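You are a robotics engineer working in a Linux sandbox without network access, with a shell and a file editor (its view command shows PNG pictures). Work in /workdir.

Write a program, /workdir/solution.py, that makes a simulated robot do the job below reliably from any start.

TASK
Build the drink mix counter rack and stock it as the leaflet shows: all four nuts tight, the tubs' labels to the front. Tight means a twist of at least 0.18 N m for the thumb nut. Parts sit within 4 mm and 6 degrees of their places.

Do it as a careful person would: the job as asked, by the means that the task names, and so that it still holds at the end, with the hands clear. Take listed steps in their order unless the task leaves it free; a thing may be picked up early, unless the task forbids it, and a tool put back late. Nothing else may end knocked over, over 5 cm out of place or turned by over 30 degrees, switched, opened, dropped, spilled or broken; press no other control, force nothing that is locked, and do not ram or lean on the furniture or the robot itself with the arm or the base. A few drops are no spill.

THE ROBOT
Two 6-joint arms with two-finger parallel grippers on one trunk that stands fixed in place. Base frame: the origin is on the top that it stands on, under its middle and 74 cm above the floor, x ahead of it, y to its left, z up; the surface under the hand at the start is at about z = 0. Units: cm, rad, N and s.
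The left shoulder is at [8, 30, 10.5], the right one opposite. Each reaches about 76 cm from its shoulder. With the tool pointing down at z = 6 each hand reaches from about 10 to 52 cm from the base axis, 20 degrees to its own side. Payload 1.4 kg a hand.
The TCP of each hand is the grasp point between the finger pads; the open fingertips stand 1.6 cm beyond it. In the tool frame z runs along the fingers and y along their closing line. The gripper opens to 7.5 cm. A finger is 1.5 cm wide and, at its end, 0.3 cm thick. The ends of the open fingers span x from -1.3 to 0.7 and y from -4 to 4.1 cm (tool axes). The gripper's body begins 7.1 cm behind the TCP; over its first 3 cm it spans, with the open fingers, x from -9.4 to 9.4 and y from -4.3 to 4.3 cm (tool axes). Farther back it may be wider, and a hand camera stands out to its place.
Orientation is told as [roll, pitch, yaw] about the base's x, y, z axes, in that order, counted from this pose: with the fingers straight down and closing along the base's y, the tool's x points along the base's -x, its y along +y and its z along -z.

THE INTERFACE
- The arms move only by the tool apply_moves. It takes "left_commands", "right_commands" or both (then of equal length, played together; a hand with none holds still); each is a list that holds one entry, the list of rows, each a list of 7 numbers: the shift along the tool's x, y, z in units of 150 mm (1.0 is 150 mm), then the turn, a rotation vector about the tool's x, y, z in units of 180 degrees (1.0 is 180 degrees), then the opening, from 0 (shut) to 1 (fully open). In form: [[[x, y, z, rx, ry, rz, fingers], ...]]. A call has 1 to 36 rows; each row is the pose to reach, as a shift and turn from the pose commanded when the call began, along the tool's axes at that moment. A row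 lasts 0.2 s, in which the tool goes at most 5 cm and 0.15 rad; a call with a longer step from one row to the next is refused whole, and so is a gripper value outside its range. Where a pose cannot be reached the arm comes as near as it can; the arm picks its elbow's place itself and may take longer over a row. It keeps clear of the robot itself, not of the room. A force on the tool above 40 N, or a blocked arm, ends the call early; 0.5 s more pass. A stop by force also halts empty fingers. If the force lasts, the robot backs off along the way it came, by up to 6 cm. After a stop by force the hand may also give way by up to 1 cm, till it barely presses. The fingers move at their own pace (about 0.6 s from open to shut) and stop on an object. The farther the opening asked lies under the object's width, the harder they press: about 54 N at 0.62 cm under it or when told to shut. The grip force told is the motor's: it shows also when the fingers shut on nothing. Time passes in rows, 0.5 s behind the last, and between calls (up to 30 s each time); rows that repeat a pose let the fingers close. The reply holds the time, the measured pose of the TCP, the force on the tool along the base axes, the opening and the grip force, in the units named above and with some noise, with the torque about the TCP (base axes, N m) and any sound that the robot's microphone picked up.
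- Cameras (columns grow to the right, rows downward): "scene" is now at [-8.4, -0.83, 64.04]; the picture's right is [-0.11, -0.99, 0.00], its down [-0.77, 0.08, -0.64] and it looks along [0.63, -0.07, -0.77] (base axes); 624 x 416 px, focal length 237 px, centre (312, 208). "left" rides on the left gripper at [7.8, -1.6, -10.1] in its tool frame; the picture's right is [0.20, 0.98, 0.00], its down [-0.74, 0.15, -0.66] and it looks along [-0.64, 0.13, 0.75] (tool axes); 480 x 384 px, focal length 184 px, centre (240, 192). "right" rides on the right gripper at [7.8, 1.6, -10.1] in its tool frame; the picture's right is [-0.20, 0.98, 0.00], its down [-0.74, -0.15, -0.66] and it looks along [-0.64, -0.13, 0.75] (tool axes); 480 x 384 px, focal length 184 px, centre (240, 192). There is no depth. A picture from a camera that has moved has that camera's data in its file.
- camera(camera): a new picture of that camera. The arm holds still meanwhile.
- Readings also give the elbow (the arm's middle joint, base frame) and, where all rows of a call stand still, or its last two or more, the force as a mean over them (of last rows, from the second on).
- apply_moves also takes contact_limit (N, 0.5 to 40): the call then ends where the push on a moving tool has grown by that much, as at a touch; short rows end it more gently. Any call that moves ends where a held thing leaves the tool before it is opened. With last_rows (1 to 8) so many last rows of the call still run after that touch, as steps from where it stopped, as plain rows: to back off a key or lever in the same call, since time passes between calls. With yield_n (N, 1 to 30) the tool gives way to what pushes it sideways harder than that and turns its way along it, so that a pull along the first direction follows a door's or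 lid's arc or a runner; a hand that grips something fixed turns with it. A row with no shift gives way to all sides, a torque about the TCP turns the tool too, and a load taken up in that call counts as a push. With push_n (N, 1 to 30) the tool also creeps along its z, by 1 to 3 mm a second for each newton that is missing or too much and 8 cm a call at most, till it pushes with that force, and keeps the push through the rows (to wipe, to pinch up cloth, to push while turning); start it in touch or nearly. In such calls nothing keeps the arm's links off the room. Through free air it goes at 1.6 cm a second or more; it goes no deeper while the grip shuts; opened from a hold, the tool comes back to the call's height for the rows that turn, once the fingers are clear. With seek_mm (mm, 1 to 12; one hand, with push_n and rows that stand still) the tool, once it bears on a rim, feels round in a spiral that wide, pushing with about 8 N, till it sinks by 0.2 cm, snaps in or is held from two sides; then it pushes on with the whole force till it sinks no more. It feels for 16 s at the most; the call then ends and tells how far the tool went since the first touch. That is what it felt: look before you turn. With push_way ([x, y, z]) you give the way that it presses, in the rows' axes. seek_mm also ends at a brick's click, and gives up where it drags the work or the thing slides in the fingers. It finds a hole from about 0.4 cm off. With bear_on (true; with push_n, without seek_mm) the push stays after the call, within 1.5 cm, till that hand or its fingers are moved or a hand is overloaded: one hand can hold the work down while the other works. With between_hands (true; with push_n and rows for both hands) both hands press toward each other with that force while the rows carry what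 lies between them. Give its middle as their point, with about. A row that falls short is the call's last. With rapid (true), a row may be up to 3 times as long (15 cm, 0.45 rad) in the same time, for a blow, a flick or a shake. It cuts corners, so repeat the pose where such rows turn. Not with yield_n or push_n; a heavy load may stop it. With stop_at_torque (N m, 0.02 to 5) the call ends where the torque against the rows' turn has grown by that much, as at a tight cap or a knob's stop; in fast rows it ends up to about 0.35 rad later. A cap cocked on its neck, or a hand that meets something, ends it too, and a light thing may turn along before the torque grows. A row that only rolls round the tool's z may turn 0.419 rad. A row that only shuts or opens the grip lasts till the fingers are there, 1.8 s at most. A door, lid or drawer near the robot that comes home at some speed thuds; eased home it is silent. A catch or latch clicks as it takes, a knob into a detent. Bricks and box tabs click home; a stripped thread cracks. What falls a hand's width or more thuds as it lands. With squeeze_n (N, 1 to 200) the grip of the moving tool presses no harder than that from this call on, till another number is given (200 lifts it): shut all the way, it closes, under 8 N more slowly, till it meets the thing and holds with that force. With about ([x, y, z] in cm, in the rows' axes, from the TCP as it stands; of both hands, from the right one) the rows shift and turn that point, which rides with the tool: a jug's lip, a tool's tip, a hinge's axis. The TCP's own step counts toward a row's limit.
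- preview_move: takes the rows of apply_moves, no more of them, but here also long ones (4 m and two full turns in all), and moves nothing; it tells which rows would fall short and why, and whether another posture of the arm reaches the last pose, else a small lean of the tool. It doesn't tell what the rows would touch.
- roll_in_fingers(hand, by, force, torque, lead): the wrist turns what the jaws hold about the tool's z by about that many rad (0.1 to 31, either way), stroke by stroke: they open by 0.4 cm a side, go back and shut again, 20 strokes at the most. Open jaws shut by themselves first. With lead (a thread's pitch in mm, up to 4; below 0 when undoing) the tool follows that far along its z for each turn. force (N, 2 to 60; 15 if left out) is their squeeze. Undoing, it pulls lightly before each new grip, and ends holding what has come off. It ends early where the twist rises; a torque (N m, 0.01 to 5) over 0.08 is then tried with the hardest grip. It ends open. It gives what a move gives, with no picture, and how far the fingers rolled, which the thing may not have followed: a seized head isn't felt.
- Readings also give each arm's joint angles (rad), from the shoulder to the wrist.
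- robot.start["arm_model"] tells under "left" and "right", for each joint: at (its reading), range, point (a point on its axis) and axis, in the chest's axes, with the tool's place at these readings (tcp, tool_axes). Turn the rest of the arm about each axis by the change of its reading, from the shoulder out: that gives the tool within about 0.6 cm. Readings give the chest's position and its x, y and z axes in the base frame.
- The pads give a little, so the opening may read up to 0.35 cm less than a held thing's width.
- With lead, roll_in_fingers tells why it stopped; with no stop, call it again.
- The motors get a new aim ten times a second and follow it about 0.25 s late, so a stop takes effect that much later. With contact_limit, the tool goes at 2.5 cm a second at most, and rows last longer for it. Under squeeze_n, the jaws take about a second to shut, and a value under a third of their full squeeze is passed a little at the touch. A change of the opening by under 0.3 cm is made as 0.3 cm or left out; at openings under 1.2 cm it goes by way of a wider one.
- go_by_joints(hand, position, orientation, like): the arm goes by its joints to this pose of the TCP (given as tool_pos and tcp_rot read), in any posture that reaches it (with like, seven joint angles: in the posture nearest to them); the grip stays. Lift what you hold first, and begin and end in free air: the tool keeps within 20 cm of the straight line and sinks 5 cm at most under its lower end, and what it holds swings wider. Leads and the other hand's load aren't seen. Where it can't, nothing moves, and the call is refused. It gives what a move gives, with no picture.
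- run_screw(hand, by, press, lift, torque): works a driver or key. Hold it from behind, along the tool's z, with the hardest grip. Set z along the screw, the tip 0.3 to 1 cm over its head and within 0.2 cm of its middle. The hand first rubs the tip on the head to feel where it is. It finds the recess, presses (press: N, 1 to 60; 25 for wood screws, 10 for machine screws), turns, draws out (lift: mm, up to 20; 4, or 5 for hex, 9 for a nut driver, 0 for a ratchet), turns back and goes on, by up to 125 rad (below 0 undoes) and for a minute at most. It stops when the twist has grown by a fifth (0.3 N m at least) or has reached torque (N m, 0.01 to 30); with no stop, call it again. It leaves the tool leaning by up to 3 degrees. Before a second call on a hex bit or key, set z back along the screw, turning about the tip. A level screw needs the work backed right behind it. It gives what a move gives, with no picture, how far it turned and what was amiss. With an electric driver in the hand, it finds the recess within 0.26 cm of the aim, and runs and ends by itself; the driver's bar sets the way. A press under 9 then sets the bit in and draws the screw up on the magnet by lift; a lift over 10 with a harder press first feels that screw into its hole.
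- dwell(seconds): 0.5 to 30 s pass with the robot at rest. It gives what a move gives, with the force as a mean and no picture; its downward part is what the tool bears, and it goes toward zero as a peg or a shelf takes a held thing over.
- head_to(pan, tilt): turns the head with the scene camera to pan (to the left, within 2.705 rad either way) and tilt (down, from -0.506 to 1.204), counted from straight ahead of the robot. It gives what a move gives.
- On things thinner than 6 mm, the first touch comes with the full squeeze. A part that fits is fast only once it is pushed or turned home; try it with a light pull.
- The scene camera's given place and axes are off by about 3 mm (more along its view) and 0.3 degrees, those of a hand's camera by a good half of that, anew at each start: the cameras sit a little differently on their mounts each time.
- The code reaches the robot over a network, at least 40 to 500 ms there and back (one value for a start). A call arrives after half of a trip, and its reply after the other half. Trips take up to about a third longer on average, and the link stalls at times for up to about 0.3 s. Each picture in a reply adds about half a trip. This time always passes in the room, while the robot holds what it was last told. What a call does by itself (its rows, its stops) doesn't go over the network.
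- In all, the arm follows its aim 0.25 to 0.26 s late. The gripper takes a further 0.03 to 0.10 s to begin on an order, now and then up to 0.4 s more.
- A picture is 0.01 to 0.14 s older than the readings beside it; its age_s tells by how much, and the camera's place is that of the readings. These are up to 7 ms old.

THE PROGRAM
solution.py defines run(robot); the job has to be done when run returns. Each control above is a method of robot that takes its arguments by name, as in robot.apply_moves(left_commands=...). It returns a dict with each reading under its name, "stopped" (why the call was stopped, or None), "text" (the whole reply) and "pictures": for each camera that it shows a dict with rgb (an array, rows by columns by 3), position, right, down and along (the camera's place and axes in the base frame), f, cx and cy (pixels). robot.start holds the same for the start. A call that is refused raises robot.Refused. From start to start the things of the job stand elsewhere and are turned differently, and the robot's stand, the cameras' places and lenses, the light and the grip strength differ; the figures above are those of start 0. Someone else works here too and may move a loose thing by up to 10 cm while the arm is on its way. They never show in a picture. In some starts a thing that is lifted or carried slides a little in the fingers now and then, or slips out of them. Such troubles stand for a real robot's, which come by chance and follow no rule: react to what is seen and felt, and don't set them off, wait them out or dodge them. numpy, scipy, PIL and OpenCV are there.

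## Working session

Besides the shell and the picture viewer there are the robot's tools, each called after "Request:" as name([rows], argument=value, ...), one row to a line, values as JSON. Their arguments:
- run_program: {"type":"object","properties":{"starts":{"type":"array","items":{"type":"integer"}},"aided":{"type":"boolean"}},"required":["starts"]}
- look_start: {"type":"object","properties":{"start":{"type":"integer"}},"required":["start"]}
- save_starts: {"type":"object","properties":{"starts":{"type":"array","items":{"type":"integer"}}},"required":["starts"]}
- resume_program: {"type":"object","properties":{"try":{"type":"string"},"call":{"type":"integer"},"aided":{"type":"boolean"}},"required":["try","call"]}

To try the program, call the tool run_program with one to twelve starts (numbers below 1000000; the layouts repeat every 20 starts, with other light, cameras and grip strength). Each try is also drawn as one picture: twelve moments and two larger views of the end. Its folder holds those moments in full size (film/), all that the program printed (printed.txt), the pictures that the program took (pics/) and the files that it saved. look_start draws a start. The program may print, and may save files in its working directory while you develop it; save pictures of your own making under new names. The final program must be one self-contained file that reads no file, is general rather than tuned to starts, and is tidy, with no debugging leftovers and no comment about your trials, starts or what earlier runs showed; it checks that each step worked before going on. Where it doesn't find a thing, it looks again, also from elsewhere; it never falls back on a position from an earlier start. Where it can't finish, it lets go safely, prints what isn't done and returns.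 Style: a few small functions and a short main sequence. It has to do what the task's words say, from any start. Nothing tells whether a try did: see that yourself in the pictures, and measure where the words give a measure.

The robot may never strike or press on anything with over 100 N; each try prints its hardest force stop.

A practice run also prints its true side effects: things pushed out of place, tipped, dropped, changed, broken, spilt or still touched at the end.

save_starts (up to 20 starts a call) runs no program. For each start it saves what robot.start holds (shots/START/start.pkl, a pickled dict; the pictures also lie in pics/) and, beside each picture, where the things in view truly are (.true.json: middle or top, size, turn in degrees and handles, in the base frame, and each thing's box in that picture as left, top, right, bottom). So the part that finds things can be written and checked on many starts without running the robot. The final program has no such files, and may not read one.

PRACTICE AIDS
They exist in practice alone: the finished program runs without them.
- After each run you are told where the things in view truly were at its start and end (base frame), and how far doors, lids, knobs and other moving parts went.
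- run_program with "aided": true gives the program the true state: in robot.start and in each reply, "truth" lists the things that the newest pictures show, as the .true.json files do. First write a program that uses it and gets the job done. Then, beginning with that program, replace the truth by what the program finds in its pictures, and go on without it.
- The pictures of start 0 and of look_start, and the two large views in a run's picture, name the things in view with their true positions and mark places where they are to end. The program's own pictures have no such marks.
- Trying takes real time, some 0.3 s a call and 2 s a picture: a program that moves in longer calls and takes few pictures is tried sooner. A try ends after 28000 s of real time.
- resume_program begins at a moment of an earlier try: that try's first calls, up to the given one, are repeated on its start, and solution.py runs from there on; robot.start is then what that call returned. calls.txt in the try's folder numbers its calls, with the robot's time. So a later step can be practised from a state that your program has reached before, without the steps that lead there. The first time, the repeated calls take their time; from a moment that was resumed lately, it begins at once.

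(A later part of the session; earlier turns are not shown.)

```bash
cd /workdir; cat src/d_world.py; cat dev/dev.py dev/x10.py dev/x11.py dev/x12.py
```

```text
# ---------------------------------------------------------------- the scene

ON_TABLE = spread((0.5, 0.5, 0.03), (0.1, 0.1, 2))
TUMBLED = spread(0.6, 9)
SLIDING = spread((0.2, 0.05, 1.0), (1.2, 7, 1.2))
JOINT_LEVERS = np.array([35, 35, 25, 18, 18, 8])
POLE = Shape(rounds=[(0.5, 0, 4.8, 0, 2.5), (0, 0, 2.5, 0, 65)])
ARM_PLATE = Shape([[(-3.7, 3.7), (-10.2, 10.2), (0, 0.6)]], rounds=[(0, 0, 5.5, 0, 9)])
LEAFLET = Shape([[(0, 15), (-24, 26), (0, 35)]], spacing=20)
RIGHT_OF_US = Shape([[(12, 70), (-40, 0), (0, 7)], [(52, 70), (-40, 0), (0, 32)]], spacing=20)
LEFT_OF_US = Shape([[(-5, 60), (3, 40), (0, 13)], [(30, 60), (5, 40), (0, 32)]], spacing=20)


class World:
    """The robot, the parts that have been found, and what else stands in the way."""

    def __init__(self, robot):
        self.robot, self.belief = robot, Belief()
        self.head = Head(self.belief)
        self.arms = self.left, self.right = [Arm(robot, self.belief, side) for side in ("left", "right")]
        self.things, self.right_end, self.left_end, self.surveyed, self.troubles = [], -60, 58, False, 0
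        self.fixtures = {"pole": (POLE, np.eye(4))} | {arm.side: (ARM_PLATE, shift(*arm.pivots[0, :2])) for arm in self.arms}

    def add(self, kind, local, sigma=ON_TABLE, parent=None, flavour=None):
        self.things.append(Thing(self.belief, kind, local, sigma, parent, flavour))
        return self.things[-1]

    def all(self, kind, flavour=None):
        return [t for t in self.things if t.kind == kind and flavour in (None, t.flavour)]

    def the(self, kind):
        return self.all(kind)[0]

    def at(self, kind, T):
        """The part of this kind that is at about that pose's place, if any."""
        return next((t for t in self.all(kind) if not t.lost and norm(t.place() - T[:3, 3]) < 2), None)

    def loose(self, kind, flavour=None):
        return [t for t in self.all(kind, flavour) if not t.placed]

    def other(self, arm):
        return self.left if arm is self.right else self.right

    def solids(self, without=()):
        return [(t.shape, t.pose()) for t in self.things if t not in without and not t.lost]

    def view(self, owner):
        return owner.view(self.robot.camera(camera=owner.side)["pictures"][owner.side])

    def balls_in(self, view):
        return np.concatenate([arm.balls(arm.q, arm.gap)[0, :LIMBS - 4 if arm is view.owner else None]
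                               for arm in self.arms])

    def sight(self, view):
        """A function that makes a thing's Sighting in this view."""
        balls = self.balls_in(view)
        return lambda thing: Sighting(view, thing, self.solids(), balls)

    def study(self, view, wanted=()):
        """Fits first the things that are well known, then each of the others, and those that have shifted."""
        sight, things = self.sight(view), [t for t in self.things if not t.lost]
        sure = [t for t in things if t not in wanted and t.doubt() < 0.45] or things
        seen = fit(self.belief, sight, sure)
        for thing in [*wanted, *[t for t in things if t not in wanted]]:
            if thing not in sure:
                seen |= fit(self.belief, sight, [thing])
            if thing in seen and isinstance(thing.parent, Arm):
                seen |= self.second_guess(sight, seen[thing], SLIDING, 0.08)
            elif thing in seen and thing in wanted and thing.kind == "tub" and thing.parent:
                seen |= self.second_guess(sight, seen[thing], TUMBLED, 0.18)
            elif thing in seen and not seen[thing].fits and (thing in wanted or seen[thing].plain()):
                seen |= self.second_guess(sight, seen[thing], thing.play, 0.2)
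        for thing, sighting in seen.items():
            thing.confirmed |= sighting.quality > 0.7 and sighting.plain()
            if thing.kind == "tub" and sighting.fits:
                read_label(self, view, thing)
        return seen

    def second_guess(self, sight, sighting, sigma, better):
        """Takes it that the part has shifted by about sigma, if it then fits the picture that much better."""
        thing, means, cov = sighting.thing, self.belief.means(), self.belief.cov.copy()
        needed = max(0.65, sighting.quality + max(better, 7 / sighting.count))
        if needed < 0.97:
            thing.loosen(sigma)
            again = fit(self.belief, sight, [thing], needed).get(thing)
            if again and again.fits and again.quality * again.count > sighting.quality * sighting.count + 4:
                return {thing: again}
        self.belief.set_means(means)
        self.belief.cov = cov
        return {}

    def load(self, arm):
        return [t for t in self.things if t.rides_on(arm) and not t.lost]

    def gaps(self, balls, without=(), cap=8.0):
        """For each row of balls, its least distance from the parts and fixtures, up to the cap."""
        solids, flat = [*self.solids(without), *self.fixtures.values()], balls.reshape(-1, 4)
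        least = np.full(len(flat), cap)
        apart = cdist([carry(T, shape.centre) for shape, T in solids], flat[:, :3]) - flat[:, 3]
        for (shape, T), distances in zip(solids, apart):
            near = np.flatnonzero(distances < cap + shape.radius)
            if len(near):
                least[near] = np.minimum(least[near], shape.distance(carry(inv(T), flat[near, :3])) - flat[near, 3])
        return least.reshape(balls.shape[:2]).min(1)

    def clearance(self, arm, Q, gap=None, without=(), bare=False, cap=8.0):
        """For each row of angles, how near the arm comes to anything; if bare, without its load and the other arm."""
        load, other = self.load(arm), self.other(arm)
        whole = arm.balls(Q, arm.gap if gap is None else gap)
        balls, T, least = whole[:, 3:], arm.poses(Q), arm.own_gaps(np.atleast_2d(Q), whole)
        if load and not bare:
            points = np.concatenate([carry(t.mean, t.shape.points) for t in load])
            points = np.pad(points @ T[:, :3, :3].transpose(0, 2, 1) + T[:, None, :3, 3], ((0, 0), (0, 0), (0, 1)))
            balls, least = np.concatenate([balls, points], 1), np.minimum(least, ball_gaps(points, whole[:, :7]))
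        if not bare:
            others = other.balls(other.q, other.gap)
            others = np.concatenate([others[:, :LIMBS], others[:, LIMBS::2]], 1)
            least = np.minimum(least, ball_gaps(np.concatenate([balls[:, :LIMBS], balls[:, LIMBS::3]], 1), others) - 1.5)
        least = np.minimum(least, (balls[..., 2] - balls[..., 3]).min(1) + 0.1)
        return np.minimum(least, self.gaps(balls, [*without, *load], cap))

    def route(self, arm, goal, margin):
        """The corners of a way to these motor angles, round everything that is in the way. A load goes low and level."""
        def clearance(Q):
            return np.minimum(self.clearance(arm, Q, cap=margin), 60 * arm.room(Q) + margin)

        def samples():
            scatter = RANDOM.normal((0, -0.1, 0, -0.05, 0, 0), (0.35, 0.35, 0.35, 0.4, 0.3, 0.6), (3000, 6))
            nodes = between_rows(arm.q, goal, RANDOM.random(3000)) + scatter * RANDOM.uniform(0.3, 1.5, (3000, 1))
            nodes = np.concatenate([arm.raised(arm.q), arm.raised(goal), nodes])
            T = arm.nominal(nodes)
            return nodes[(arm.room(nodes) > 0.02) & (T[:, 2, 3] < 48) & (T[:, 2, 2] < 0)]

        for lane in [Lane(arm, goal, leeway) for leeway in (4, 7, 10, 15) if self.load(arm)]:
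            finder = WayFinder(arm.q, goal, JOINT_LEVERS, lambda Q: np.minimum(clearance(Q), lane.room(Q) + margin), margin)
            if (way := finder.find(lambda: lane.draw_in(samples()), 8)) is not None:
                return way
        return WayFinder(arm.q, goal, JOINT_LEVERS, clearance, margin).find(samples)

    def go(self, arm, goals, margin=2.8):
        """Goes to the first of these sets of motor angles to which there is a way. Tells if there was one."""
        for _ in range(3):
            corners = next((way for goal in goals if (way := self.route(arm, goal, margin)) is not None), None)
            if corners is None:
                return False
            stopped = arm.travel(corners[1:], 3 if self.load(arm) else 3.8)
            if stopped != OUT_OF_REACH:
                break
        if stopped:
            raise Trouble(f"the {arm.side} arm was stopped on its way: {stopped}")
        return True

    def park(self, arm):
        """Swings the arm aside; if the other one shuts it in, that one first."""
        if not arm.is_parked() and not self.go(arm, arm.solve(arm.parked())[0], 3):
            if not [self.go(each, each.solve(each.parked())[0], 2) for each in (self.other(arm), arm)][1]:
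                raise Trouble(f"the {arm.side} arm finds no way aside")

    def work_with(self, arm):
        self.park(self.other(arm))
        return arm

    def fence(self, right, left):
        """Takes it that the neighbours' things begin at these values of y."""
        self.fixtures |= {"right of us": (RIGHT_OF_US, shift(y=right)), "left of us": (LEFT_OF_US, shift(y=left))}


def between_rows(start, end, parts):
    return start + np.outer(parts, end - start)


class Lane:
    """Where a load may go on its way to the goal: `leeway` higher than need be, and thrice as many degrees aslant."""

    def __init__(self, arm, goal, leeway):
        self.arm, self.ends, self.leeway = arm, arm.poses(np.array([arm.q, goal])), leeway

    def ceiling(self, T):
        heights, away = self.ends[:, 2, 3], cdist(T[:, :2, 3], self.ends[:, :2, 3])
        ramps = heights + self.leeway - 2 - 0.6 * np.maximum(0, away - 8 - 1.5 * self.leeway)
        return np.maximum(heights.min() + self.leeway, ramps.max(1))

    def room(self, Q):
        T, ups = self.arm.poses(Q), self.ends[:, 2, :3]
        slant = (cdist(T[:, 2, :3], ups).sum(1) - norm(ups[0] - ups[1])) / 2
        return np.minimum(self.ceiling(T) - T[:, 2, 3], (4 * self.leeway * DEG - slant) * 15)

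    def draw_in(self, Q):
        """Motor angles near these that are in the lane."""
        T = self.arm.poses(Q)
        ups = between_rows(*self.ends[:, 2, :3], RANDOM.random(len(T)))
        righting = np.cross(ups, T[:, 2, :3]) * (1 - self.leeway / 15 * RANDOM.random((len(T), 1)))
        T[:, :3, :3] = T[:, :3, :3] @ Rotation.from_rotvec(righting).as_matrix()
        outward = T[:, :2, 3] - self.arm.pivots[0, :2]
        T[:, :2, 3] += outward * (RANDOM.uniform(13, 46, len(T)) / norm(outward, axis=1) - 1)[:, None]
        T[:, 2, 3] = self.ceiling(T) - self.leeway * RANDOM.random(len(T)) ** 2
        Q, room = self.arm.solve(T)
        return np.r_[Q[room > 0.02], [self.arm.q]]


class WayFinder:
    """Grows a tree of straight ways from either end till the two meet, asking for less room the longer it takes."""
    STEP, BATCH = 1.5, 30

    def __init__(self, start, goal, weights, clearance, margin):
        self.ends, self.weights, self.clearance, self.margin = np.array([start, goal]), weights, clearance, margin
        self.at_ends = np.minimum(clearance(self.ends), margin) - 0.1

    def lengths(self, some, others):
        return cdist(some * self.weights, others * self.weights) + 1e-6

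    def safety(self, points):
        """1 where the margin is kept, or as much of it as a near end allows; less where it is not."""
        gaps = self.clearance(points)
        gained = (gaps[:, None] - self.at_ends) / (0.12 * self.lengths(points, self.ends))
        return np.minimum(1, np.maximum(gaps / self.margin, gained.max(1)))

    def safety_along(self, a, b):
        return self.safety(np.linspace(a, b, int(norm((b - a) * self.weights) / self.STEP) + 3)[1:])

    def grow(self, tree, targets, least, steps):
        """Lengthens the ways of the tree that end nearest to the targets, toward them. Returns the new ways."""
        stems = [tree[k] for k in self.lengths(targets, np.array([way[-1] for way in tree])).argmin(1)]
        points, going = np.array([way[-1] for way in stems]), np.arange(len(targets))
        for _ in range(steps):
            rest = targets[going] - points[going]
            length = norm(rest * self.weights, axis=1) + 1e-9
            ahead = points[going] + rest * np.minimum(1, self.STEP / length)[:, None]
            safe = self.safety(ahead) >= least
            points[going[safe]] = ahead[safe]
            going = going[safe & (length > self.STEP)]
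            if not len(going):
                break
        ways = [[*stem, point] if (point != stem[-1]).any() else stem for stem, point in zip(stems, points)]
        tree += ways
        return ways

    def shorten(self, way, least):
        """Leaves out corners where that makes the way shorter and no less safe."""
        way = np.array(way)
        costs = self.lengths(way, way) + 6
        for a, b in itertools.combinations(range(len(way)), 2):
            safety = self.safety_along(way[a], way[b])
            costs[a, b] = costs[b, a] = costs[a, b] + 15 * (1 - safety).sum() + 500 * (safety.min() < 0.9 * least)
        previous, kept = dijkstra(costs, indices=len(way) - 1, return_predecessors=True)[1], [0]
        while kept[-1] != len(way) - 1:
            kept.append(previous[kept[-1]])
        return way[kept]

    def find(self, samples, rounds=36):
        """The corners of a way, or None. samples() gives the points that the trees grow toward."""
        if self.safety_along(*self.ends).min() == 1:
            return self.ends
        trees, samples = [[[end]] for end in self.ends], samples()
        for k, side in itertools.product(range(rounds), (0, 1)):
            least = max(0.3, 1 - k / 24)
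            targets = samples.take(range(k * self.BATCH, (k + 1) * self.BATCH), 0, mode="wrap")
            grown = self.grow(trees[side], targets, least, 14)
            met = self.grow(trees[1 - side], np.array([way[-1] for way in grown]), least, 200)
            ways = [a + b[-2::-1] for a, b in zip(grown, met) if np.allclose(a[-1], b[-1])]
            if ways:
                way = min(ways, key=lambda way: norm(np.diff(way, axis=0) * self.weights, axis=1).sum())
                return self.shorten(way[::1 - 2 * side], least)
        return None


# ================================================================ DEV
import time, pickle, os
KINDS = {"counter rack base": "base", "side frame": "frame", "header sign": "sign", "small shelf": "shelf",
         "thumb nut": "nut", "lemon drink mix tub": "tub", "orange drink mix tub": "tub", "frame holder": "holder"}
np.set_printoptions(precision=2, suppress=True, linewidth=170)


def truth_list(truth):
    out = []
    for e in truth:
        k = KINDS.get(e["name"])
        if k:
            c = np.array(e["centre"], float)
            T = planar(c[0], c[1], e["yaw"] * DEG, c[2] - e["size"][2] / 2)
            out.append((k, e["name"].split()[0] if k == "tub" else None, T, e))
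    return out


def overlay(view, seen, name, scale=2, gamma=0.7):
    im = cv2.resize((255 * (view.rgb[:, :, ::-1] / 255.) ** gamma).astype(np.uint8), None, fx=scale, fy=scale, interpolation=cv2.INTER_CUBIC)
    for t, s in seen.items():
        s.update()
        col = (0, 255, 0) if s.fits else (0, 0, 255)
        for p, d in zip(s.pixels, s.tangents):
            a, b = ((p + 0.5 + k * d * 0.6) * scale - 0.5 for k in (-1, 1))
            cv2.line(im, tuple(np.rint(a * 16).astype(int)), tuple(np.rint(b * 16).astype(int)), col, 1, cv2.LINE_AA, 4)
    cs, _ = cv2.findContours(np.uint8(~view.free), cv2.RETR_LIST, cv2.CHAIN_APPROX_SIMPLE)
    cv2.polylines(im, [c * scale for c in cs], True, (255, 0, 255), 1)
    cv2.imwrite(name, im)
    return im


import sys, types, traceback
_mod = sys.modules.setdefault("soldev", types.ModuleType("soldev"))
for _c in (World, Belief, Thing, Head, Arm, Lens, Shape):
    _c.__module__ = "soldev"; setattr(_mod, _c.__name__, _c)
LOG = open("dev.txt", "w") if os.path.basename(os.getcwd())[:1].isdigit() else open(os.devnull, "w")
STATE = dict(calls=0, pics=0, world=None, t=0, truth=None)


def log(*a):
    print(f"[{STATE['calls']} {STATE['t']:.0f}s]", *a, file=LOG, flush=True)


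class Spy:
    def __init__(self, robot):
        self._r, self.start, self.Refused = robot, robot.start, robot.Refused

    def __getattr__(self, name):
        if name.startswith("_"): raise AttributeError(name)
        def call(**k):
            r = getattr(self._r, name)(**k)
            STATE["calls"] += 1
            STATE["t"] = r.get("t", STATE["t"])
            if r.get("truth"): STATE["truth"] = r["truth"]
            side = "left" if "left_commands" in k or k.get("hand") == "left" else "right"
            opts = {a: b for a, b in k.items() if "commands" not in a}
            if "out of reach" in r.get("text", "") or r.get("stopped") or name == "roll_in_fingers" or "push_n" in k or "sound" in r.get("text", "").lower():
                log("  CALL", name, opts, r.get("stopped"), r.get(side + "_ft_force"), r.get(side + "_torque"), r.get(side + "_finger_gap"),
                    {a: b for a, b in r.items() if not a.startswith(("left", "right", "chest", "head", "truth", "text", "pictures", "stopped", "taken")) and a != "t"})
                if "out of reach" in r.get("text", "") or r.get("stopped") or name == "roll_in_fingers" or "seek_mm" in k:
                    log("  TEXT", " | ".join(l for l in r.get("text", "").split("\n") if not l.startswith(("left_", "right_", "chest", "head", "t:", "right joints", "left joints", "stops so")) or "reach" in l)[:700])
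            return r
        return call


def errors(world, things):
    """Estimate minus truth, against the base where there is one."""
    if not STATE["truth"]: return ""
    TL, out = truth_list(STATE["truth"]), []
    for t in things:
        c = [(norm(np.array(e["centre"]) - carry(t.pose(), (0, 0, e["size"][2] / 2))), i) for i, (k, fl, T, e) in enumerate(TL) if k == t.kind]
        if c:
            e = TL[min(c)[1]][3]
            d = carry(t.pose(), (0, 0, e["size"][2] / 2)) - e["centre"]
            out.append(f"{t.kind}{d} y{wrap(yaw_of(t.pose()) - e['yaw'] * DEG) / DEG:.0f} t{lean_of(t.pose()) / DEG:.1f}/{e.get('tilt')}")
    return " ".join(out)


_study = World.study
def study(self, view, wanted=()):
    c0 = view.owner.camera_pose()
    seen = _study(self, view, wanted)
    e = to_twist(inv(c0) @ view.owner.camera_pose())
    STATE["pics"] += 1
    overlay(view, seen, f"o{STATE['pics']:03d}.jpg")
    pickle.dump(dict(rgb=view.rgb, cam=view.owner.camera_pose(), f=view.focal, c=view.centre, free=view.free, truth=STATE["truth"],
                     things=[(t.kind, t.flavour, t.pose(), t.placed) for t in self.things]), open(f"r{STATE['pics']:03d}.pkl", "wb")) if STATE.get("rec") else 0
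    tot = sum(s.count for s in seen.values()) or 1
    log(f"  o{STATE['pics']} {view.owner.side} d{norm(e[:3]):.2f},{norm(e[3:]) / DEG:.2f} fit {sum(s.count for s in seen.values() if s.fits)}/{tot}",
        " ".join(f"{t.kind}:{seen[t].count}:{seen[t].quality:.2f}" for t in seen if t in wanted or not seen[t].fits and seen[t].count > 45),
        errors(self, [*wanted, *self.all("base")]) if wanted else "")
    return seen
World.study = study


MOVES = open("moves.txt", "w") if LOG.name == "dev.txt" else LOG
_move = move
def move(aims, **options):
    r = _move(aims, **options)
    for self, rows in aims.items():
        want = self.poses(rows[-1])[0]
        T, k = self.pose(), self.side
        print(f"[{STATE['calls']} {STATE['t']:.0f}s] {k[0]} n{len(rows)} at{T[:3, 3]} tilt{lean_of(T @ DOWN) / DEG:.1f} cmd-meas{want[:3, 3] - T[:3, 3]} dq{np.round((rows[-1] - self.q) / DEG, 1)} F{self.reply[k + '_ft_force']} T{self.reply[k + '_torque']} gap{self.gap}",
              *options.values(), "STOP" if r else "", file=MOVES, flush=True)
    return r


def traced(name):
    f = globals()[name]
    def g(*a, **k):
        log(name, *[x.side if isinstance(x, Arm) else f"{x}@{x.place()}" if isinstance(x, Thing) else x for x in [b for y in a for b in (y[1:3] if isinstance(y, Plan) else [y])] if isinstance(x, (Arm, Thing, str, int))])
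        r = f(*a, **k)
        if isinstance(r, np.ndarray) and r.size < 7 or isinstance(r, (bool, float)): log("  ->", r)
        return r
    g.__name__ = name
    globals()[name] = g


def checkpoint(world, name):
    robot = world.robot
    for o in (world, *world.arms): o.robot = None
    pickle.dump((world, STATE, robot.start["head pan, tilt"]), open(f"state_{name}.pkl", "wb"))
    for o in (world, *world.arms): o.robot = robot
    log("CHECKPOINT", name); print("checkpoint", name, STATE["calls"], STATE["t"])


def restore(robot, path):
    world, state, pan = pickle.load(open(path, "rb"))
    STATE.update(state)
    spy = Spy(robot); spy.start = {**robot.start, "head pan, tilt": pan}
    for o in (world, *world.arms): o.robot = spy
    for t in world.things: t.shape = SHAPES[t.kind]; t.clues = getattr(t, 'clues', 0.0); t.confirmed = getattr(t, 'confirmed', True); t.ruled_out = []
    world.troubles = 0; world.surveyed = True
    for a in world.arms: a.friction = getattr(a, 'friction', FRICTION)
    if isinstance(world.fixtures, list): world.fixtures = dict(zip(["pole", "left", "right", "leaflet"], world.fixtures)); world.fence(world.right_end, world.left_end)
    if "t" in robot.start and "left_tool_pos" in robot.start:
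        for a in world.arms:
            lead = a.lead; a.read(robot.start); a.lead = lead
    return world


for _n in "close_in let_go move_on_table find_again search drag choose_site calibrate sweep carry_over enter fit_frame fit_shelf set_nut fit_nut look_at inspect fit_sign stock recover search_near make_room put_away stands_in_slot".split():
    if _n in globals(): traced(_n)


_World_init = World.__init__
def _init(self, robot):
    _World_init(self, Spy(robot))
World.__init__ = _init
_attempt = attempt
def attempt(world, step, *a):
    log("STEP", step.__name__, *a)
    r = _attempt(world, step, *a)
    name = step.__name__ + "".join(map(str, a))
    if r: checkpoint(world, "fail")
    elif name in ("look_around", "set_base", "fit_shelfupper", "fit_nut-1upper", "fit_sign", "check_rack"): checkpoint(world, step.__name__)
    return r


# no nuts, tubs recorded; starts of 1000 and more have parts dropped on purpose
START = int(os.path.basename(os.getcwd()).split("start")[1]) if "start" in os.path.basename(os.getcwd()) else 0
DROPS = {1: dict(tub=3), 2: dict(nut=3), 3: dict(shelf=2, frame=1)}.get(START // 1000, {})
RIG = np.random.default_rng(START)
for _k in list(JOB):
    if JOB[_k][0].__name__ == "fit_nut":
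        if "nut" in DROPS: JOB[_k] = [set_nut, *JOB[_k][1:]]
        else: del JOB[_k]
    elif START // 1000 in (2, 3) and JOB[_k][0].__name__ in ("stock", "check_rack", "fit_sign"): del JOB[_k]
_attempt2 = attempt
def attempt(world, step, *a):
    STATE["t0"] = STATE["t"]
    return _attempt2(world, step, *a)
_find_again = find_again
def find_again(world, thing):
    if STATE["t"] - STATE["t0"] > 700: raise Trouble("too long")
    _find_again(world, thing)
_stock = stock
def stock(world, *a):
    STATE["rec"] = START < 1000
    return _stock(world, *a)
for _v in JOB.values():
    if _v[0].__name__ == "stock": _v[0] = stock

def true_tub(arm):
    """The tub next to the hand against the nearest pocket, truly."""
    TL = truth_list(STATE["truth"] or [])
    tubs = [x for x in TL if x[0] == "tub" and norm(carry(x[2], (0, 0, 5)) - arm.pose()[:3, 3]) < 8]
    shelves = [x[2] for x in TL if x[0] == "shelf"]
    if not tubs or not shelves: return ""
    t = min(tubs, key=lambda x: norm(carry(x[2], (0, 0, 5)) - arm.pose()[:3, 3]))
    d = min((t[2][:3, 3] - carry(S, (k * POCKET, 0, SHELF_FLOOR)) for S in shelves for k in (-1, 0, 1)), key=norm)
    return f"TRUE {d} yaw {t[3]['yaw']} tilt {t[3].get('tilt')}"

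_back_off = back_off
def back_off(world, arm):
    log("   opened", true_tub(arm), arm.gap)
    _back_off(world, arm)
    log("   backed", true_tub(arm))
_let_go = let_go
def let_go(world, arm, thing, *a):
    log("   holding", true_tub(arm), "hand yaw", round(yaw_of(arm.pose() @ DOWN) / DEG), "pitch", round(lean_of(arm.pose() @ DOWN) / DEG))
    _let_go(world, arm, thing, *a)

_carry = carry_over
def carry_over(world, arm, thing, *a):
    if DROPS.get(thing.kind, 0) > 0 and RIG.random() < 0.5:
        STATE["drop"] = thing.kind
    try: _carry(world, arm, thing, *a)
    finally: STATE["drop"] = None
_travel = Arm.travel
def travel(self, corners, speed):
    if not STATE.get("drop"): return _travel(self, corners, speed)
    follow, paths = Arm.follow, []
    Arm.follow = lambda s, path, *a, **k: paths.append(path)
    _travel(self, corners, speed); Arm.follow = follow
    path = paths[0]; k = int(RIG.integers(1, max(2, len(path) - 2))); DROPS[STATE["drop"]] -= 1
    first = max(0, k - 12)
    if first and (r := self.follow(path[:first])): return r
    rows = self.rows(np.array([self.q + self.lead, *path[first:k + 3]]))
    for row in rows[k - first + 1:]: row[6] = min(1, (self.gap + 1) / FULL_GAP)
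    rows += [rows[-1]] * 2 + [[*rows[-1][:6], 0]] * 5
    self.read(self.robot.apply_moves(**{self.side + "_commands": [rows]}, rapid=True)); self.lead = np.zeros(6)
    self.send([self.q] * 2)
    log("DROPPED", STATE["drop"], f"{k}/{len(path)}", self.pose()[:3, 3], self.gap)
    return "the held thing left the tool (on purpose)"
Arm.travel = travel


_route = World.route
def route(self, arm, goal, margin):
    t0 = time.process_time(); way = _route(self, arm, goal, margin)
    if self.load(arm) and way is not None:
        Q = np.concatenate([np.linspace(a, b, int(norm((b - a) * JOINT_LEVERS)) + 2) for a, b in itertools.pairwise(way)])
        t = self.load(arm)[0]; T = arm.poses(Q) @ t.mean
        z = carry_each(T, t.shape.points[::5])[..., 2].min(1)
        tilt = np.degrees(np.arccos(np.clip(T[:, 2, :3] @ T[0, 2, :3], -1, 1)))
        log(f"   ROUTE {t.kind} len {len(Q)} corners {len(way)} z {z[0]:.0f} {z[-1]:.0f} max {z.max():.0f} mean {z.mean():.1f} tilt {tilt.max():.0f} {tilt[-1]:.0f} clear {np.median(self.clearance(arm, Q)):.1f} cpu {time.process_time() - t0:.1f}")
    return way
World.route = route
```

```bash
cd /workdir; cat src/c_arm.py
```

```text
# ---------------------------------------------------------------- the arms

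JOINTS = [0, 1, 3, 4, 5, 6]
FRICTION = np.array([0.2, 0.45, 0.35, 0.25, 0.3, 0.25]) * DEG
FULL_GAP, TIP, LIMBS = 7.5, 1.6, 14
OUT_OF_REACH = "out of reach"
FINGER_HULL = np.array([(x, y, TIP + 0.05) for x in (-0.6, 0.6) for y in (0, 0.3)]
                       + [(x, y, z) for x, z in ((0.8, -6), (0.8, -7), (-8, -6), (-8, -7)) for y in (0, 2.2)])
BODY_HULL = np.array([(x, y, z) for x in (-10.3, 0.9) for y in (-5.8, 5.8) for z in (-6.3, -10)] + [(2, 0, -12.5)])
# A finger is a blade that widens toward the tool's -x. Rows of balls: z, their centres' ends in x, count, radius.
FINGER_BALLS = np.array([(x, 0.7 * r - 0.05, z, r) for z, ends, count, r in (
    (1.27, (-0.3, 0.3), 2, 0.33), (0.45, (-1, 0.3), 3, 0.42), (-0.6, (-1.8, 0.2), 3, 0.55), (-1.8, (-2.7, 0), 3, 0.7),
    (-3.3, (-4, -0.2), 3, 0.95), (-5.1, (-6.2, -0.5), 4, 1.2), (-6.6, (-9.2, -0.6), 5, 1.3))
    for x in np.linspace(*ends, count)])
BODY_BALLS = np.array([(x, y, -8.6, 1.7) for x in (-8.6, -6, -3.4, -0.8) for y in (-2.7, 0, 2.7)]
                      + [(-4.4, 0, z, 3.1) for z in (-11, -14, -17)] + [(-8.7, 0, -10.8, 1.8)]
                      + [(x, 0, -11.7, 1.3) for x in (0, 2, 4, 6)])
TRUNK = Shape([[(4.5, 7.5), (y - 9.6, y + 9.6), (0, 4.2)] for y in (-30, 30)],
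              rounds=[(-0.2, 0, 3.7, 0, 3.7), (0, 0, 2.2, 0, 65)], spacing=20)


def ball_gaps(some, others):
    """For each row, the least distance between two sets of balls."""
    a, b = np.float32(some[..., :3]), np.float32(others[..., :3]).transpose(0, 2, 1)
    squares = (a * a).sum(2, keepdims=True) + (b * b).sum(1, keepdims=True) - 2 * a @ b
    return ((np.sqrt(abs(squares)) - np.float32(others[:, None, :, 3])).min(2) - some[..., 3]).min(1)


class Arm:
    """An arm's kinematics, its calibration and its moves.

    The calibration is: the twists of its foot and of its camera's mount, and for each joint an offset, sag by
    gravity's torque, play taken up by gravity, play taken up by the last motion, and a passing remainder.
    """
    FOOT, MOUNT, TERMS, PASSING = slice(0, 6), slice(6, 12), slice(12, 42), slice(36, 42)
    REMAINDER = np.array([0.06, 0.04, 0.04, 0.08, 0.08, 0.1]) * DEG

    def __init__(self, robot, belief, side):
        self.robot, self.belief, self.side, self.sign = robot, belief, side, 1 if side == "left" else -1
        start = robot.start
        model, chest = start["arm_model"][side], pose(np.array(start["chest axes"]).T, start["chest position"])
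        self.home, self.limits = np.array(model["at"])[JOINTS], np.array(model["range"])[JOINTS]
        self.pivots = carry(chest, model["point"])[JOINTS]
        self.axes = np.array(model["axis"])[JOINTS] @ chest[:3, :3].T
        self.axes /= norm(self.axes, axis=1)[:, None]
        self.screws = np.zeros((6, 4, 4))
        for screw, axis, pivot in zip(self.screws, self.axes, self.pivots):
            screw[:3, :3], screw[:3, 3] = cross_matrix(axis), np.cross(pivot, axis)
        self.tool = chest @ pose(Rotation.from_matrix(np.array(model["tool_axes"]).T).as_matrix(), model["tcp"])
        self.lens = Lens(start["pictures"][side])
        self.mount = inv(self.read_pose(start)) @ given_pose(start["pictures"][side])
        self.mean = np.zeros(42)
        self.slots = belief.join(self, np.r_[
            spread((1.2, 0.8, 0.5), (0.6, 0.8, 0.3)), spread(0.18, 0.2), np.array([1, 1, 1.2, 2.5, 2, 4]) * DEG,
            np.array([0, 0.1, 0.15, 0.8, 1, 0]) * DEG, np.array([0, 0, 0, 0.15, 0.15, 0]) * DEG,
            np.array([0.1, 0.02, 0.02, 0.03, 0.04, 0.06]) * DEG, self.REMAINDER])
        self.q, self.lead, self.drift, self.friction = self.home, np.zeros(6), np.zeros(6), FRICTION
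        self.opening, self.held = FULL_GAP, None
        self.read(start)

    # kinematics

    def links(self, Q):
        """For each row of joint angles, how each link has moved from home."""
        angle = (np.atleast_2d(Q) - self.home)[..., None, None]
        moves = np.eye(4) + np.sin(angle) * self.screws + (1 - np.cos(angle)) * (self.screws @ self.screws)
        for k in range(1, 6):
            moves[:, k] = moves[:, k - 1] @ moves[:, k]
        return moves

    def nominal(self, Q):
        return self.links(Q)[:, 5] @ self.tool

    def joint_lines(self, moves):
        turned = moves[..., :3, :3]
        return ((turned @ self.pivots[..., None])[..., 0] + moves[..., :3, 3], (turned @ self.axes[..., None])[..., 0])

    def error_terms(self, Q, drift=0.0):
        """What the joints' five kinds of error are proportional to."""
        moves = self.links(Q)
        points, axes = self.joint_lines(moves)
        masses = np.stack([(points[:, 1] + points[:, 2]) / 2, (points[:, 2] + points[:, 3]) / 2, points[:, 3],
                           points[:, 4], (moves[:, 5] @ self.tool @ [0, 0, -10, 1])[:, :3]], 1)
        borne = np.triu(np.ones((6, 5)), -1) * [1.3, 1.0, 0.4, 0.4, 0.7]
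        levers = borne @ masses - borne.sum(1)[:, None] * points
        torque = (np.cross(levers, [0, 0, -0.098]) * axes).sum(2)
        ones = np.ones_like(torque)
        return np.stack([ones, torque, np.tanh(torque / 0.1), ones * drift, ones], 1)

    def joint_errors(self, Q, drift=0.0):
        return (self.error_terms(Q, drift) * self.mean[self.TERMS].reshape(5, 6)).sum(1)

    def foot(self):
        at = shift(*self.pivots[0])
        return at @ from_twist(self.mean[self.FOOT]) @ inv(at)

    def true_links(self, Q, drift=0.0):
        return self.foot() @ self.links(Q + self.joint_errors(Q, drift))

    def poses(self, Q, drift=0.0):
        return self.true_links(np.atleast_2d(Q), drift)[:, 5] @ self.tool

    def pose(self):
        return self.poses(self.q, self.drift)[0]

    def jacobian(self):
        J = np.zeros((6, 42))
        points, axes = self.joint_lines(self.true_links(self.q, self.drift))
        by_joint = np.r_[np.cross(points[0], axes[0]).T, axes[0].T]
        J[:, self.FOOT] = adjoint(self.foot() @ shift(*self.pivots[0]))
        J[:, self.TERMS] = np.tile(by_joint, 5) * self.error_terms(self.q, self.drift).ravel()
        whole = np.zeros((6, len(self.belief.cov)))
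        whole[:, self.slots] = J
        return whole

    def true_mount(self):
        return self.mount @ from_twist(self.mean[self.MOUNT])

    def camera_pose(self):
        return self.pose() @ self.true_mount()

    def camera_jacobian(self):
        J = self.jacobian()
        J[:, self.slots[self.MOUNT]] = adjoint(self.camera_pose())
        return J

    def nudge(self, change):
        self.mean = self.mean + change

    def solve_nominal(self, targets, seed=None):
        """Joint angles for the nominal arm, and whether they reach the targets."""
        if seed is None:
            wrist = targets[:, :2, 3] - 17 * targets[:, :2, 2] - self.pivots[0, :2]
            bearing = np.arctan2(wrist[:, 1], wrist[:, 0])
            Q = np.tile([0, 0.3, 1.5, 1.0, np.pi / 2, 0], (len(targets), 1))
            Q[:, 0] = bearing * self.axes[0, 2]
            Q[:, 5] = wrap(np.arctan2(-targets[:, 0, 1], targets[:, 1, 1]) - bearing) * self.sign
        else:
            Q = np.tile(seed, (len(targets), 1))
        for _ in range(18):
            moves = self.links(Q)
            T, (points, axes) = moves[:, 5] @ self.tool, self.joint_lines(moves)
            miss = np.c_[targets[:, :3, 3] - T[:, :3, 3],
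                         15 * Rotation.from_matrix(targets[:, :3, :3] @ T[:, :3, :3].transpose(0, 2, 1)).as_rotvec()]
            if abs(miss).max() < 1e-4:
                break
            J = np.concatenate([np.cross(axes, T[:, None, :3, 3] - points), 15 * axes], 2)
            step = np.linalg.solve(J @ J.transpose(0, 2, 1) + 0.05 * np.eye(6), J @ miss[..., None])[..., 0]
            Q = Q + step / np.maximum(1, abs(step).max(1, keepdims=True) / 0.5)
        return wrap(Q), abs(miss).max(1) < 0.02

    def solve(self, targets, seed=None):
        """Motor angles for true tool poses, and each one's room to the joints' ends (below 0: out of reach)."""
        Q, reached = self.solve_nominal(inv(self.foot()) @ np.reshape(targets, (-1, 4, 4)), seed)
        Q = Q - self.joint_errors(Q - self.joint_errors(Q))
        return Q, np.where(reached, self.room(Q), -1)

    def room(self, Q):
        """How far the joints are from their ends, and from postures that are stretched or lean back too far."""
        Q = np.atleast_2d(Q)
        low, high = self.limits.T + [[0, 0, 0.5, 0, 0.42, 0], [0, 0, 0, 0, -0.42, 0]]
        wrist = self.joint_lines(self.links(Q * [0, 1, 1, 1, 1, 1]))[0][:, 3, 0] - self.pivots[0, 0]
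        return np.minimum(np.minimum(Q - low, high - Q).min(1), wrist / 20)

    def bearing(self, place):
        return np.arctan2(place[1] - self.pivots[0, 1], place[0] - self.pivots[0, 0])

    def lifted(self, T, up, tip):
        """The tool pose raised by `up` and tipped away from the shoulder, which gives the wrist more room."""
        bearing = turn(z=self.bearing(T[:3, 3]))
        return shift(*T[:3, 3] + [0, 0, up]) @ bearing @ turn(y=-tip) @ inv(bearing) @ pose(T[:3, :3])

    def raised(self, q):
        """Some motor angles that lift the hand from these."""
        T = self.poses(q)[0]
        Q, room = self.solve([self.lifted(T, up, tip * up) for up in (3, 6, 10, 15) for tip in (0, 0.02, 0.045)], q)
        return Q[room > 0]

    def parked(self):
        return self.ahead(self.sign * 97 * DEG, 42, 29, 55 * DEG)

    def is_parked(self):
        return self.miss(self.parked()) < 8

    def ahead(self, bearing, reach, height, pitch):
        """A pose in the arm's own plane."""
        place = self.pivots[0, :2] + reach * np.array([np.cos(bearing), np.sin(bearing)])
        return pointing((*place, height), bearing, pitch)

    def balls(self, Q, gap):
        """Balls (x, y, z, radius) that stand for the arm, for each row of angles. The fingers' come last."""
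        moves = self.true_links(np.atleast_2d(Q))
        points, axes = self.joint_lines(moves)
        shoulder, elbow, wrist, motor = points[:, 1], points[:, 2], points[:, 3], points[:, 4]
        forearm = elbow + moves[:, 2, :3, :3] @ self.forearm_offset()
        limbs = [(shoulder + t * (elbow - shoulder), 4.2) for t in (0, 0.25, 0.5, 0.75)] + [(elbow, 5.5)]
        limbs += [(forearm + t * (wrist - forearm), 4.0) for t in (0, 0.2, 0.4, 0.6, 0.8, 1)]
        out = axes[:, 4] * self.sign
        limbs += [(motor + 0.5 * out, 3.3), (motor + 2.8 * out, 3.8), ((motor + wrist) / 2 + 1.7 * out, 2.7)]
        fingers = FINGER_BALLS + [0, gap / 2, 0, 0]
        hand = np.r_[BODY_BALLS, [(*carry(self.mount, (0, 0, -1.2)), 1.9)], fingers, fingers * [1, -1, 1, 1]]
        T = moves[:, 5] @ self.tool
        centres = np.concatenate([np.stack([p for p, _ in limbs], 1),
                                  hand[:, :3] @ T[:, :3, :3].transpose(0, 2, 1) + T[:, None, :3, 3]], 1)
        radii = np.r_[[r for _, r in limbs], hand[:, 3]]
        return np.concatenate([centres, np.broadcast_to(radii[:, None], (len(T), len(radii), 1))], 2)

    def own_gaps(self, Q, balls):
        """For each row, about how far the balls are from where the robot refuses to go, going by its readings."""
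        as_read = balls[:, 5:, :3] + (self.nominal(Q) - self.poses(Q))[:, None, :3, 3]
        gaps = TRUNK.distance(as_read.reshape(-1, 3)).reshape(len(Q), -1) - balls[:, 5:, 3]
        return np.minimum(gaps.min(1) - 1.6, ball_gaps(balls[:, LIMBS:], balls[:, :5]) - 0.8)

    def is_let(self, T, gap):
        """Whether the robot lets the tool come to this pose, and a little farther. Near its body, it is asked."""
        Q = self.solve([T @ shift(z=-8), T @ shift(z=0.6)])[0]
        if self.own_gaps(Q, self.balls(Q, gap))[1] > 1.5:
            return True
        rows = [[*row[:6], gap / FULL_GAP] for row in self.rows([*np.linspace(self.q, Q[0], 10), Q[1]])]
        text = self.robot.preview_move(**{self.side + "_commands": [rows]})["text"]
        return not ("robot's body" in text and "no clear posture" in text)

    def forearm_offset(self):
        """The forearm begins 6 cm beside the elbow's axis."""
        along = self.pivots[3] - self.pivots[2]
        return carry(turn(*self.axes[2] * -76 * DEG), 6 * along / norm(along))

    def hulls(self, gap):
        """The gripper as its own camera sees it."""
        finger = FINGER_HULL + [0, gap / 2, 0]
        return [carry(inv(self.true_mount()), hull) for hull in (finger, finger * [1, -1, 1], BODY_HULL)]

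    def view(self, picture):
        self.note_pose(given_pose(picture) @ inv(self.mount), self.q)
        return View(picture, self, self.hulls(self.gap))

    # readings

    def read_pose(self, reply):
        axes = Rotation.from_euler("xyz", reply[self.side + "_tcp_rot"]).as_matrix()
        return pose(axes, reply[self.side + "_tool_pos"]) @ DOWN

    def read(self, reply):
        self.reply, self.gap = reply, reply[self.side + "_finger_gap"]
        self.note_pose(self.read_pose(reply), np.array(reply[self.side + "_joint angles"])[JOINTS])

    def note_pose(self, T, seed):
        q = self.solve_nominal(T[None], seed)[0][0]
        went, self.q = q - self.q, q
        self.lead = self.lead - went
        self.drift = np.clip(self.drift + went / (0.1 * DEG), -1, 1)
        keep = np.exp(-0.02 - abs(went).max() / 0.1)
        self.mean = np.r_[self.mean[:36], self.mean[self.PASSING] * keep]
        self.belief.loosen(self.slots[self.PASSING], self.REMAINDER * np.sqrt(1 - keep ** 2), keep)

    # moves

    def rows(self, aims):
        origin = inv(self.nominal(self.q + self.lead)[0])
        return [[*map(float, to_twist(origin @ T) / ([15] * 3 + [np.pi] * 3)), self.opening / FULL_GAP]
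                for T in self.nominal(aims)]

    def send(self, aims, **options):
        return move({self: aims}, **options)

    def follow(self, path, free=True, **options):
        """Goes through the motor angles of the path, a row each, leading each joint by its friction."""
        aims, start, last, lead = [], self.q, self.q, self.lead
        for q in path:
            going = abs(q - last) > 0.025 * DEG
            lead = np.where(going, np.sign(q - last) * self.friction, lead)
            last = np.where(going, q, last)
            aims.append(last + lead)
        for rows in np.array_split(np.array(aims), (len(aims) + 29) // 30):
            stopped = self.send(rows, **options)
            if stopped:
                return stopped
        if free and not self.is_held_up():
            behind = np.clip(np.sign(lead) * (last - self.q), -0.5 * DEG, 0.5 * DEG) * (abs(last - start) > DEG)
            self.lead, self.friction = lead, np.clip(self.friction + 0.08 * behind, 0.1 * DEG, 1.0 * DEG)
        return None

    def is_held_up(self):
        return abs(self.lead).max() > 2 * DEG and norm(self.reply[self.side + "_ft_force"]) > 14

    def travel(self, corners, speed):
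        """Goes along straight lines in joint space at `speed` cm a row, gently stopping at each corner."""
        path = []
        for start, end in zip([self.q, *corners], corners):
            T = self.nominal(np.linspace(start, end, 30))
            turns = (Rotation.from_matrix(T[:-1, :3, :3]).inv() * Rotation.from_matrix(T[1:, :3, :3])).magnitude()
            effort = np.r_[0, np.cumsum(np.maximum(norm(np.diff(T[:, :3, 3], axis=0), axis=1) / speed, turns / 0.115))]
            count = int(effort[-1]) + 3
            pace = np.minimum(1, np.minimum(np.arange(1, count + 1), np.arange(count, 0, -1)) / 2.5)
            parts = np.interp(np.cumsum(pace) / pace.sum() * effort[-1], effort, np.linspace(0, 1, 30))
            path += [*(start + np.outer(parts, end - start)), end]
        return self.follow(path)

    def along(self, poses):
        """Motor angles for a chain of true poses that begins near the present one."""
        Q, room = self.solve(np.r_[[self.pose()], poses], None if len(poses) > 12 else self.q)
        if room[-1] < -0.03:
            raise Trouble(f"the {self.side} hand cannot reach that far")
        return Q[1:] + (self.q - Q[0])

    def line(self, target, step=1.0, turn_step=0.1):
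        """Motor angles along the straight way to a true pose."""
        here = self.pose()
        way = to_twist(inv(here) @ target)
        count = int(max(norm(way[:3]) / step, norm(way[3:]) / turn_step)) + 1
        return self.along([between(here, target, k / count) for k in range(1, count + 1)])

    def slide(self, target, step=1.0, **options):
        stopped = self.follow(self.line(target, step), **options)
        if stopped:
            raise Trouble(f"the {self.side} hand was stopped: {stopped}")

    def advance(self, target):
        """Goes slowly toward a pose that may be blocked. The soft joints keep the push gentle."""
        self.slide(target, 0.4, free=False)

    def miss(self, target, lever=8.0):
        way = to_twist(inv(self.pose()) @ target)
        return np.hypot(norm(way[:3]), lever * norm(way[3:]))

    def settle(self, target, within=0.06, lever=8.0):
        """Corrects the pose till it is that near to the target, or three times."""
        for _ in range(3):
            if self.miss(target, lever) > within:
                self.slide(target)
                if self.is_held_up():
                    return

    def grip(self, gap, force=200):
        self.opening = min(gap, FULL_GAP)
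        self.send([self.q + self.lead], squeeze_n=force)


def move(aims, **options):
    """One call in which each arm gets a row for each of its sets of angles. Returns why it was stopped, or None."""
    jump = max(abs(rows[0] - arm.q - arm.lead).max() for arm, rows in aims.items())
    aims = {arm: np.r_[np.linspace(arm.q + arm.lead, rows[0], int(jump / 0.03) + 2)[1:-1][:36 - len(rows)], rows]
            if jump > 0.05 else np.array(rows) for arm, rows in aims.items()}
    robot, short = next(iter(aims)).robot, False
    reply = robot.apply_moves(**{arm.side + "_commands": [arm.rows(rows)] for arm, rows in aims.items()}, **options)
    for arm, rows in aims.items():
        arm.lead = rows[-1] - arm.q
        arm.read(reply)
        if reply["stopped"] or "push_n" in options or OUT_OF_REACH in reply["text"]:
            short |= abs(arm.lead).max() > 3 * DEG
            arm.lead = np.zeros(6)
    return reply["stopped"] or (OUT_OF_REACH if short and OUT_OF_REACH in reply["text"] else None)
```

```bash
cd /workdir; sed -n 95,259p src/a_shapes.py
```

```text
def wrap(angle):
    return (angle + np.pi) % (2 * np.pi) - np.pi


def spread(cm, degrees):
    """Six standard deviations from one or three for the shift and one or three for the turn."""
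    return np.r_[np.broadcast_to(cm, 3), np.broadcast_to(degrees, 3) * DEG]


DOWN = pose(np.diag([-1.0, 1, -1]))


def pointing(place, yaw, pitch=0.0, roll=0.0):
    """A tool pose: fingers down, the camera's side away from `yaw`, tips swung toward `yaw` by `pitch`."""
    return shift(*place) @ turn(z=yaw) @ turn(x=roll) @ turn(y=-pitch) @ DOWN


# ---------------------------------------------------------------- the parts' shapes

class Shape:
    """Boxes (x, y, z ranges), upright rounds (x, y, radius, bottom, top) and hole rims (x, y, radius, z).
    At the height of the seam, the rounds' ends do not show as edges."""

    def __init__(self, boxes=(), rounds=(), rims=(), seam=None, spacing=1.6):
        boxes = np.array(boxes, float).reshape(-1, 3, 2)
        self.low, self.high = boxes.min(2), boxes.max(2)
        self.rounds, self.round = list(rounds), not len(boxes)
        blocks = [(*(low + high) / 2, *(high - low) / 2, 0) for low, high in zip(self.low, self.high)]
        blocks += [(x, y, (bottom + top) / 2, 0, 0, (top - bottom) / 2, r) for x, y, r, bottom, top in rounds]
        self.blocks = np.float32(blocks).T[..., None].copy()
        circles = [*rims, *[(x, y, r, z) for x, y, r, *ends in rounds if r > 0.5 for z in ends if z != seam]]
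        pieces = [*self.box_edges(), *[piece for circle in circles for piece in self.circle_edges(*circle)]]
        self.middles, self.halves = np.array(pieces).transpose(1, 0, 2)
        self.points = self.filling(spacing)
        self.centre = (self.middles.min(0) + self.middles.max(0)) / 2
        self.radius = norm(self.middles - self.centre, axis=1).max() + 0.5

    def box_edges(self):
        """Short pieces (middle, half vector) of those box edges that are edges of the whole."""
        for low, high, axis in [(l, h, a) for l, h in zip(self.low, self.high) for a in range(3)]:
            along, u, v = np.roll(np.eye(3), -axis, 0)
            size = high - low
            count = max(1, round(size[axis]))
            half = along * size / count / 2
            around = np.array([[t * half + 0.02 * (i * u + j * v) for i in (-1, 1) for j in (-1, 1)]
                               for t in (-0.7, 0.7)])
            for i, j, k in itertools.product((0, 1), (0, 1), range(count)):
                middle = low + size * (i * u + j * v) + half * (2 * k + 1)
                probes = (middle + around)[:, :, None]
                filled = ((probes > self.low) & (probes < self.high)).all(3).any(2).sum(1)
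                if (filled % 2).all():
                    yield middle, half

    @staticmethod
    def circle_edges(x, y, r, z):
        count = 24 if r > 1 else 12
        for a in np.arange(count) * 2 * np.pi / count:
            yield (x + r * np.cos(a), y + r * np.sin(a), z), np.array([-np.sin(a), np.cos(a), 0]) * r * np.pi / count

    def edges(self, eye):
        """All edge pieces, with the rounds' outlines as they show from the eye."""
        middles, halves = [self.middles], [self.halves]
        for x, y, r, bottom, top in self.rounds:
            away = eye[:2] - (x, y)
            sides = np.arctan2(away[1], away[0]) + np.array([-1, 1]) * np.arccos(min(1, r / norm(away)))
            count = max(2, round(top - bottom + 1))
            heights = bottom + (np.arange(count) + 0.5) / count * (top - bottom)
            middles.append([(x + r * np.cos(a), y + r * np.sin(a), z) for a in sides for z in heights])
            halves.append([(0, 0, (top - bottom) / count / 2)] * (2 * count))
        return np.concatenate(middles), np.concatenate(halves)

    def hides(self, eye, points, skin=0.015):
        """Which points the shape hides from the eye."""
        rays = points - eye
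        rays[abs(rays) < 1e-9] = 1e-9
        a, b = (self.low + skin - eye) / rays[:, None], (self.high - skin - eye) / rays[:, None]
        enter, leave = np.minimum(a, b).max(2), np.maximum(a, b).min(2)
        hidden = ((enter < leave) & (enter < 1) & (leave > 0)).any(1)
        for x, y, r, bottom, top in self.rounds:
            start = eye[:2] - (x, y)
            square, mixed = (rays[:, :2] ** 2).sum(1), rays[:, :2] @ start
            root = np.sqrt(np.maximum(mixed ** 2 - square * (start @ start - (r - 2 * skin) ** 2), 0))
            a, b = (bottom + skin - eye[2]) / rays[:, 2], (top - skin - eye[2]) / rays[:, 2]
            enter = np.maximum((-mixed - root) / square, np.minimum(a, b))
            leave = np.minimum((-mixed + root) / square, np.maximum(a, b))
            hidden |= (enter < leave) & (enter < 1) & (leave > 0)
        return hidden

    def distance(self, points):
        """From each point to the shape; below zero inside."""
        def combined(a, b):
            return np.sqrt(np.maximum(a, 0) ** 2 + np.maximum(b, 0) ** 2) + np.minimum(np.maximum(a, b), 0)

        x, y, z = abs(np.float32(points.T)[:, None] - self.blocks[:3]) - self.blocks[3:6]
        return combined(combined(x, y) - self.blocks[6], z).min(0)

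    def filling(self, spacing):
        """Points that stand for the shape when it is moved among others."""
        grids = [itertools.product(*[np.linspace(a, b, int((b - a) / spacing) + 2) for a, b in zip(low, high)])
                 for low, high in zip(self.low, self.high)]
        walls = [(x + r * np.cos(a), y + r * np.sin(a), z) for x, y, r, *ends in self.rounds
                 for a in np.arange(8) * np.pi / 4 for z in np.linspace(*ends, 3)]
        points = np.array([*itertools.chain(*grids), *self.middles, *walls])
        return points[np.unique(np.round(points / spacing * 1.3), axis=0, return_index=True)[1]]


# The rack's axes: x across it, y from the orange front edge to the back, z up. Origins lie in the bottom faces.
SPAN = 10.7
PLATE, CHANNEL_TOP, CHANNEL_Y = 1.0, 2.6, 0.28
STEPS = {"lower": (-4.8, 3.6), "upper": (2.62, 10.2)}
STUD = 1.7
SLOT_Y, SLOT_BOTTOM, POST_TOP = 7.62, 16.7, 19.4
SHELF_FLOOR, POCKET = 0.4, 5.35
NOTCH, SIGN_HEIGHT = 1.2, 7.2
NUT_HEIGHT, TUB_HEIGHT = 1.5, 6.2
BAR = (-0.59, 0.59)

SHAPES = {
    "base": Shape([[(-12.5, 12.5), (-9.25, 9.75), (0, PLATE)], [(-12.35, 12.35), (-9.75, -9.25), (0, PLATE)]]
                  + [[(x + side * 0.77, x + side * 1.05), (-8.7, 9.25), (0.5, CHANNEL_TOP)]
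                     for x in (-SPAN, SPAN) for side in (-1, 1)]
                  + [[(x - 1.05, x + 1.05), ends, (0.5, CHANNEL_TOP)]
                     for x in (-SPAN, SPAN) for ends in ((-8.7, -8.4), (8.95, 9.25))]),
    "frame": Shape([[BAR, (-8.5, 8.5), (0, 1.8)], [BAR, (-8.5, 1.12), (0, STEPS["lower"][1])],
                    [BAR, (-0.68, 1.12), (0, STEPS["upper"][1])], [BAR, (-0.68, 8.5), (8.42, STEPS["upper"][1])],
                    [BAR, (6.74, 8.5), (0, SLOT_BOTTOM)], [BAR, (6.74, SLOT_Y - 0.24), (0, POST_TOP)],
                    [BAR, (SLOT_Y + 0.24, 8.5), (0, POST_TOP)]],
                   rounds=[(0, y, 0.27, z, z + STUD) for y, z in STEPS.values()]),
    "shelf": Shape([[(-12.5, 12.5), (-2.8, 2.8), (0, SHELF_FLOOR)]]
                   + [[(-8.46, 8.46), (side * 2.45, side * 2.8), (0, 1.79)] for side in (-1, 1)]
                   + [[(x - 0.14, x + 0.14), (-2.7, 2.7), (0, 1.2)] for x in (-7.95, -2.74, 2.74, 7.95)],
                   rims=[(x, 0, 0.36, SHELF_FLOOR) for x in (-SPAN, SPAN)]),
    "sign": Shape([[(-12.5, 12.5), (-0.19, 0.19), (NOTCH, SIGN_HEIGHT)],
                   [(-9.92, 9.92), (-0.19, 0.19), (0, SIGN_HEIGHT)]]),
    "nut": Shape(rounds=[(0, 0, 1.27, 0.51, NUT_HEIGHT), (0, 0, 0.69, 0, 0.51)], rims=[(0, 0, 0.28, NUT_HEIGHT)]),
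    "tub": Shape(rounds=[(0, 0, 2.02, 0, 4.44), (0, 0, 2.13, 4.44, TUB_HEIGHT)], seam=4.44),
    "holder": Shape([[(-7.05, 7.05), (-9.5, 9.5), (0, 0.9)]]
                    + [[(x + side * gap, x + side * (gap + 0.58)), (-8.35, 8.35), (0, 2.58)]
                       for x, gap in ((-5.22, 0.4), (0, 0.8), (5.22, 0.8)) for side in (-1, 1)]),
}


def channel(side):
    """A frame's pose in the base."""
    return shift(side * SPAN, CHANNEL_Y, PLATE)


# The turns in which a part can lie on the table, first the usual one. A nut that is left at 104 degrees tips on.
RESTS = {"base": [turn()], "holder": [turn()], "shelf": [turn()], "sign": [],
         "frame": [turn(y=side * np.pi / 2) for side in (1, -1)],
         "nut": [turn(x=-tilt * DEG) for tilt in (0, 41.5, 90, 104, 180)], "tub": [turn(), turn(x=-88.6 * DEG)]}
# And the turns in which it may lean on something after a fall.
LEANING = {"tub": [turn(x=-tilt * DEG) for tilt in (18, 40, 65)],
           "shelf": [turn(*tilts * DEG) for tilts in np.array([(22, 0), (-22, 0), (0, 16), (0, -16)])],
           "frame": [turn(y=tilt * DEG) for tilt in (-68, -45, -22, 22, 45, 68)]}


def resting(shape, rest):
    return shift(z=-carry(rest, shape.middles)[:, 2].min()) @ rest


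def upright(T):
    return lean_of(T) < 15 * DEG
```

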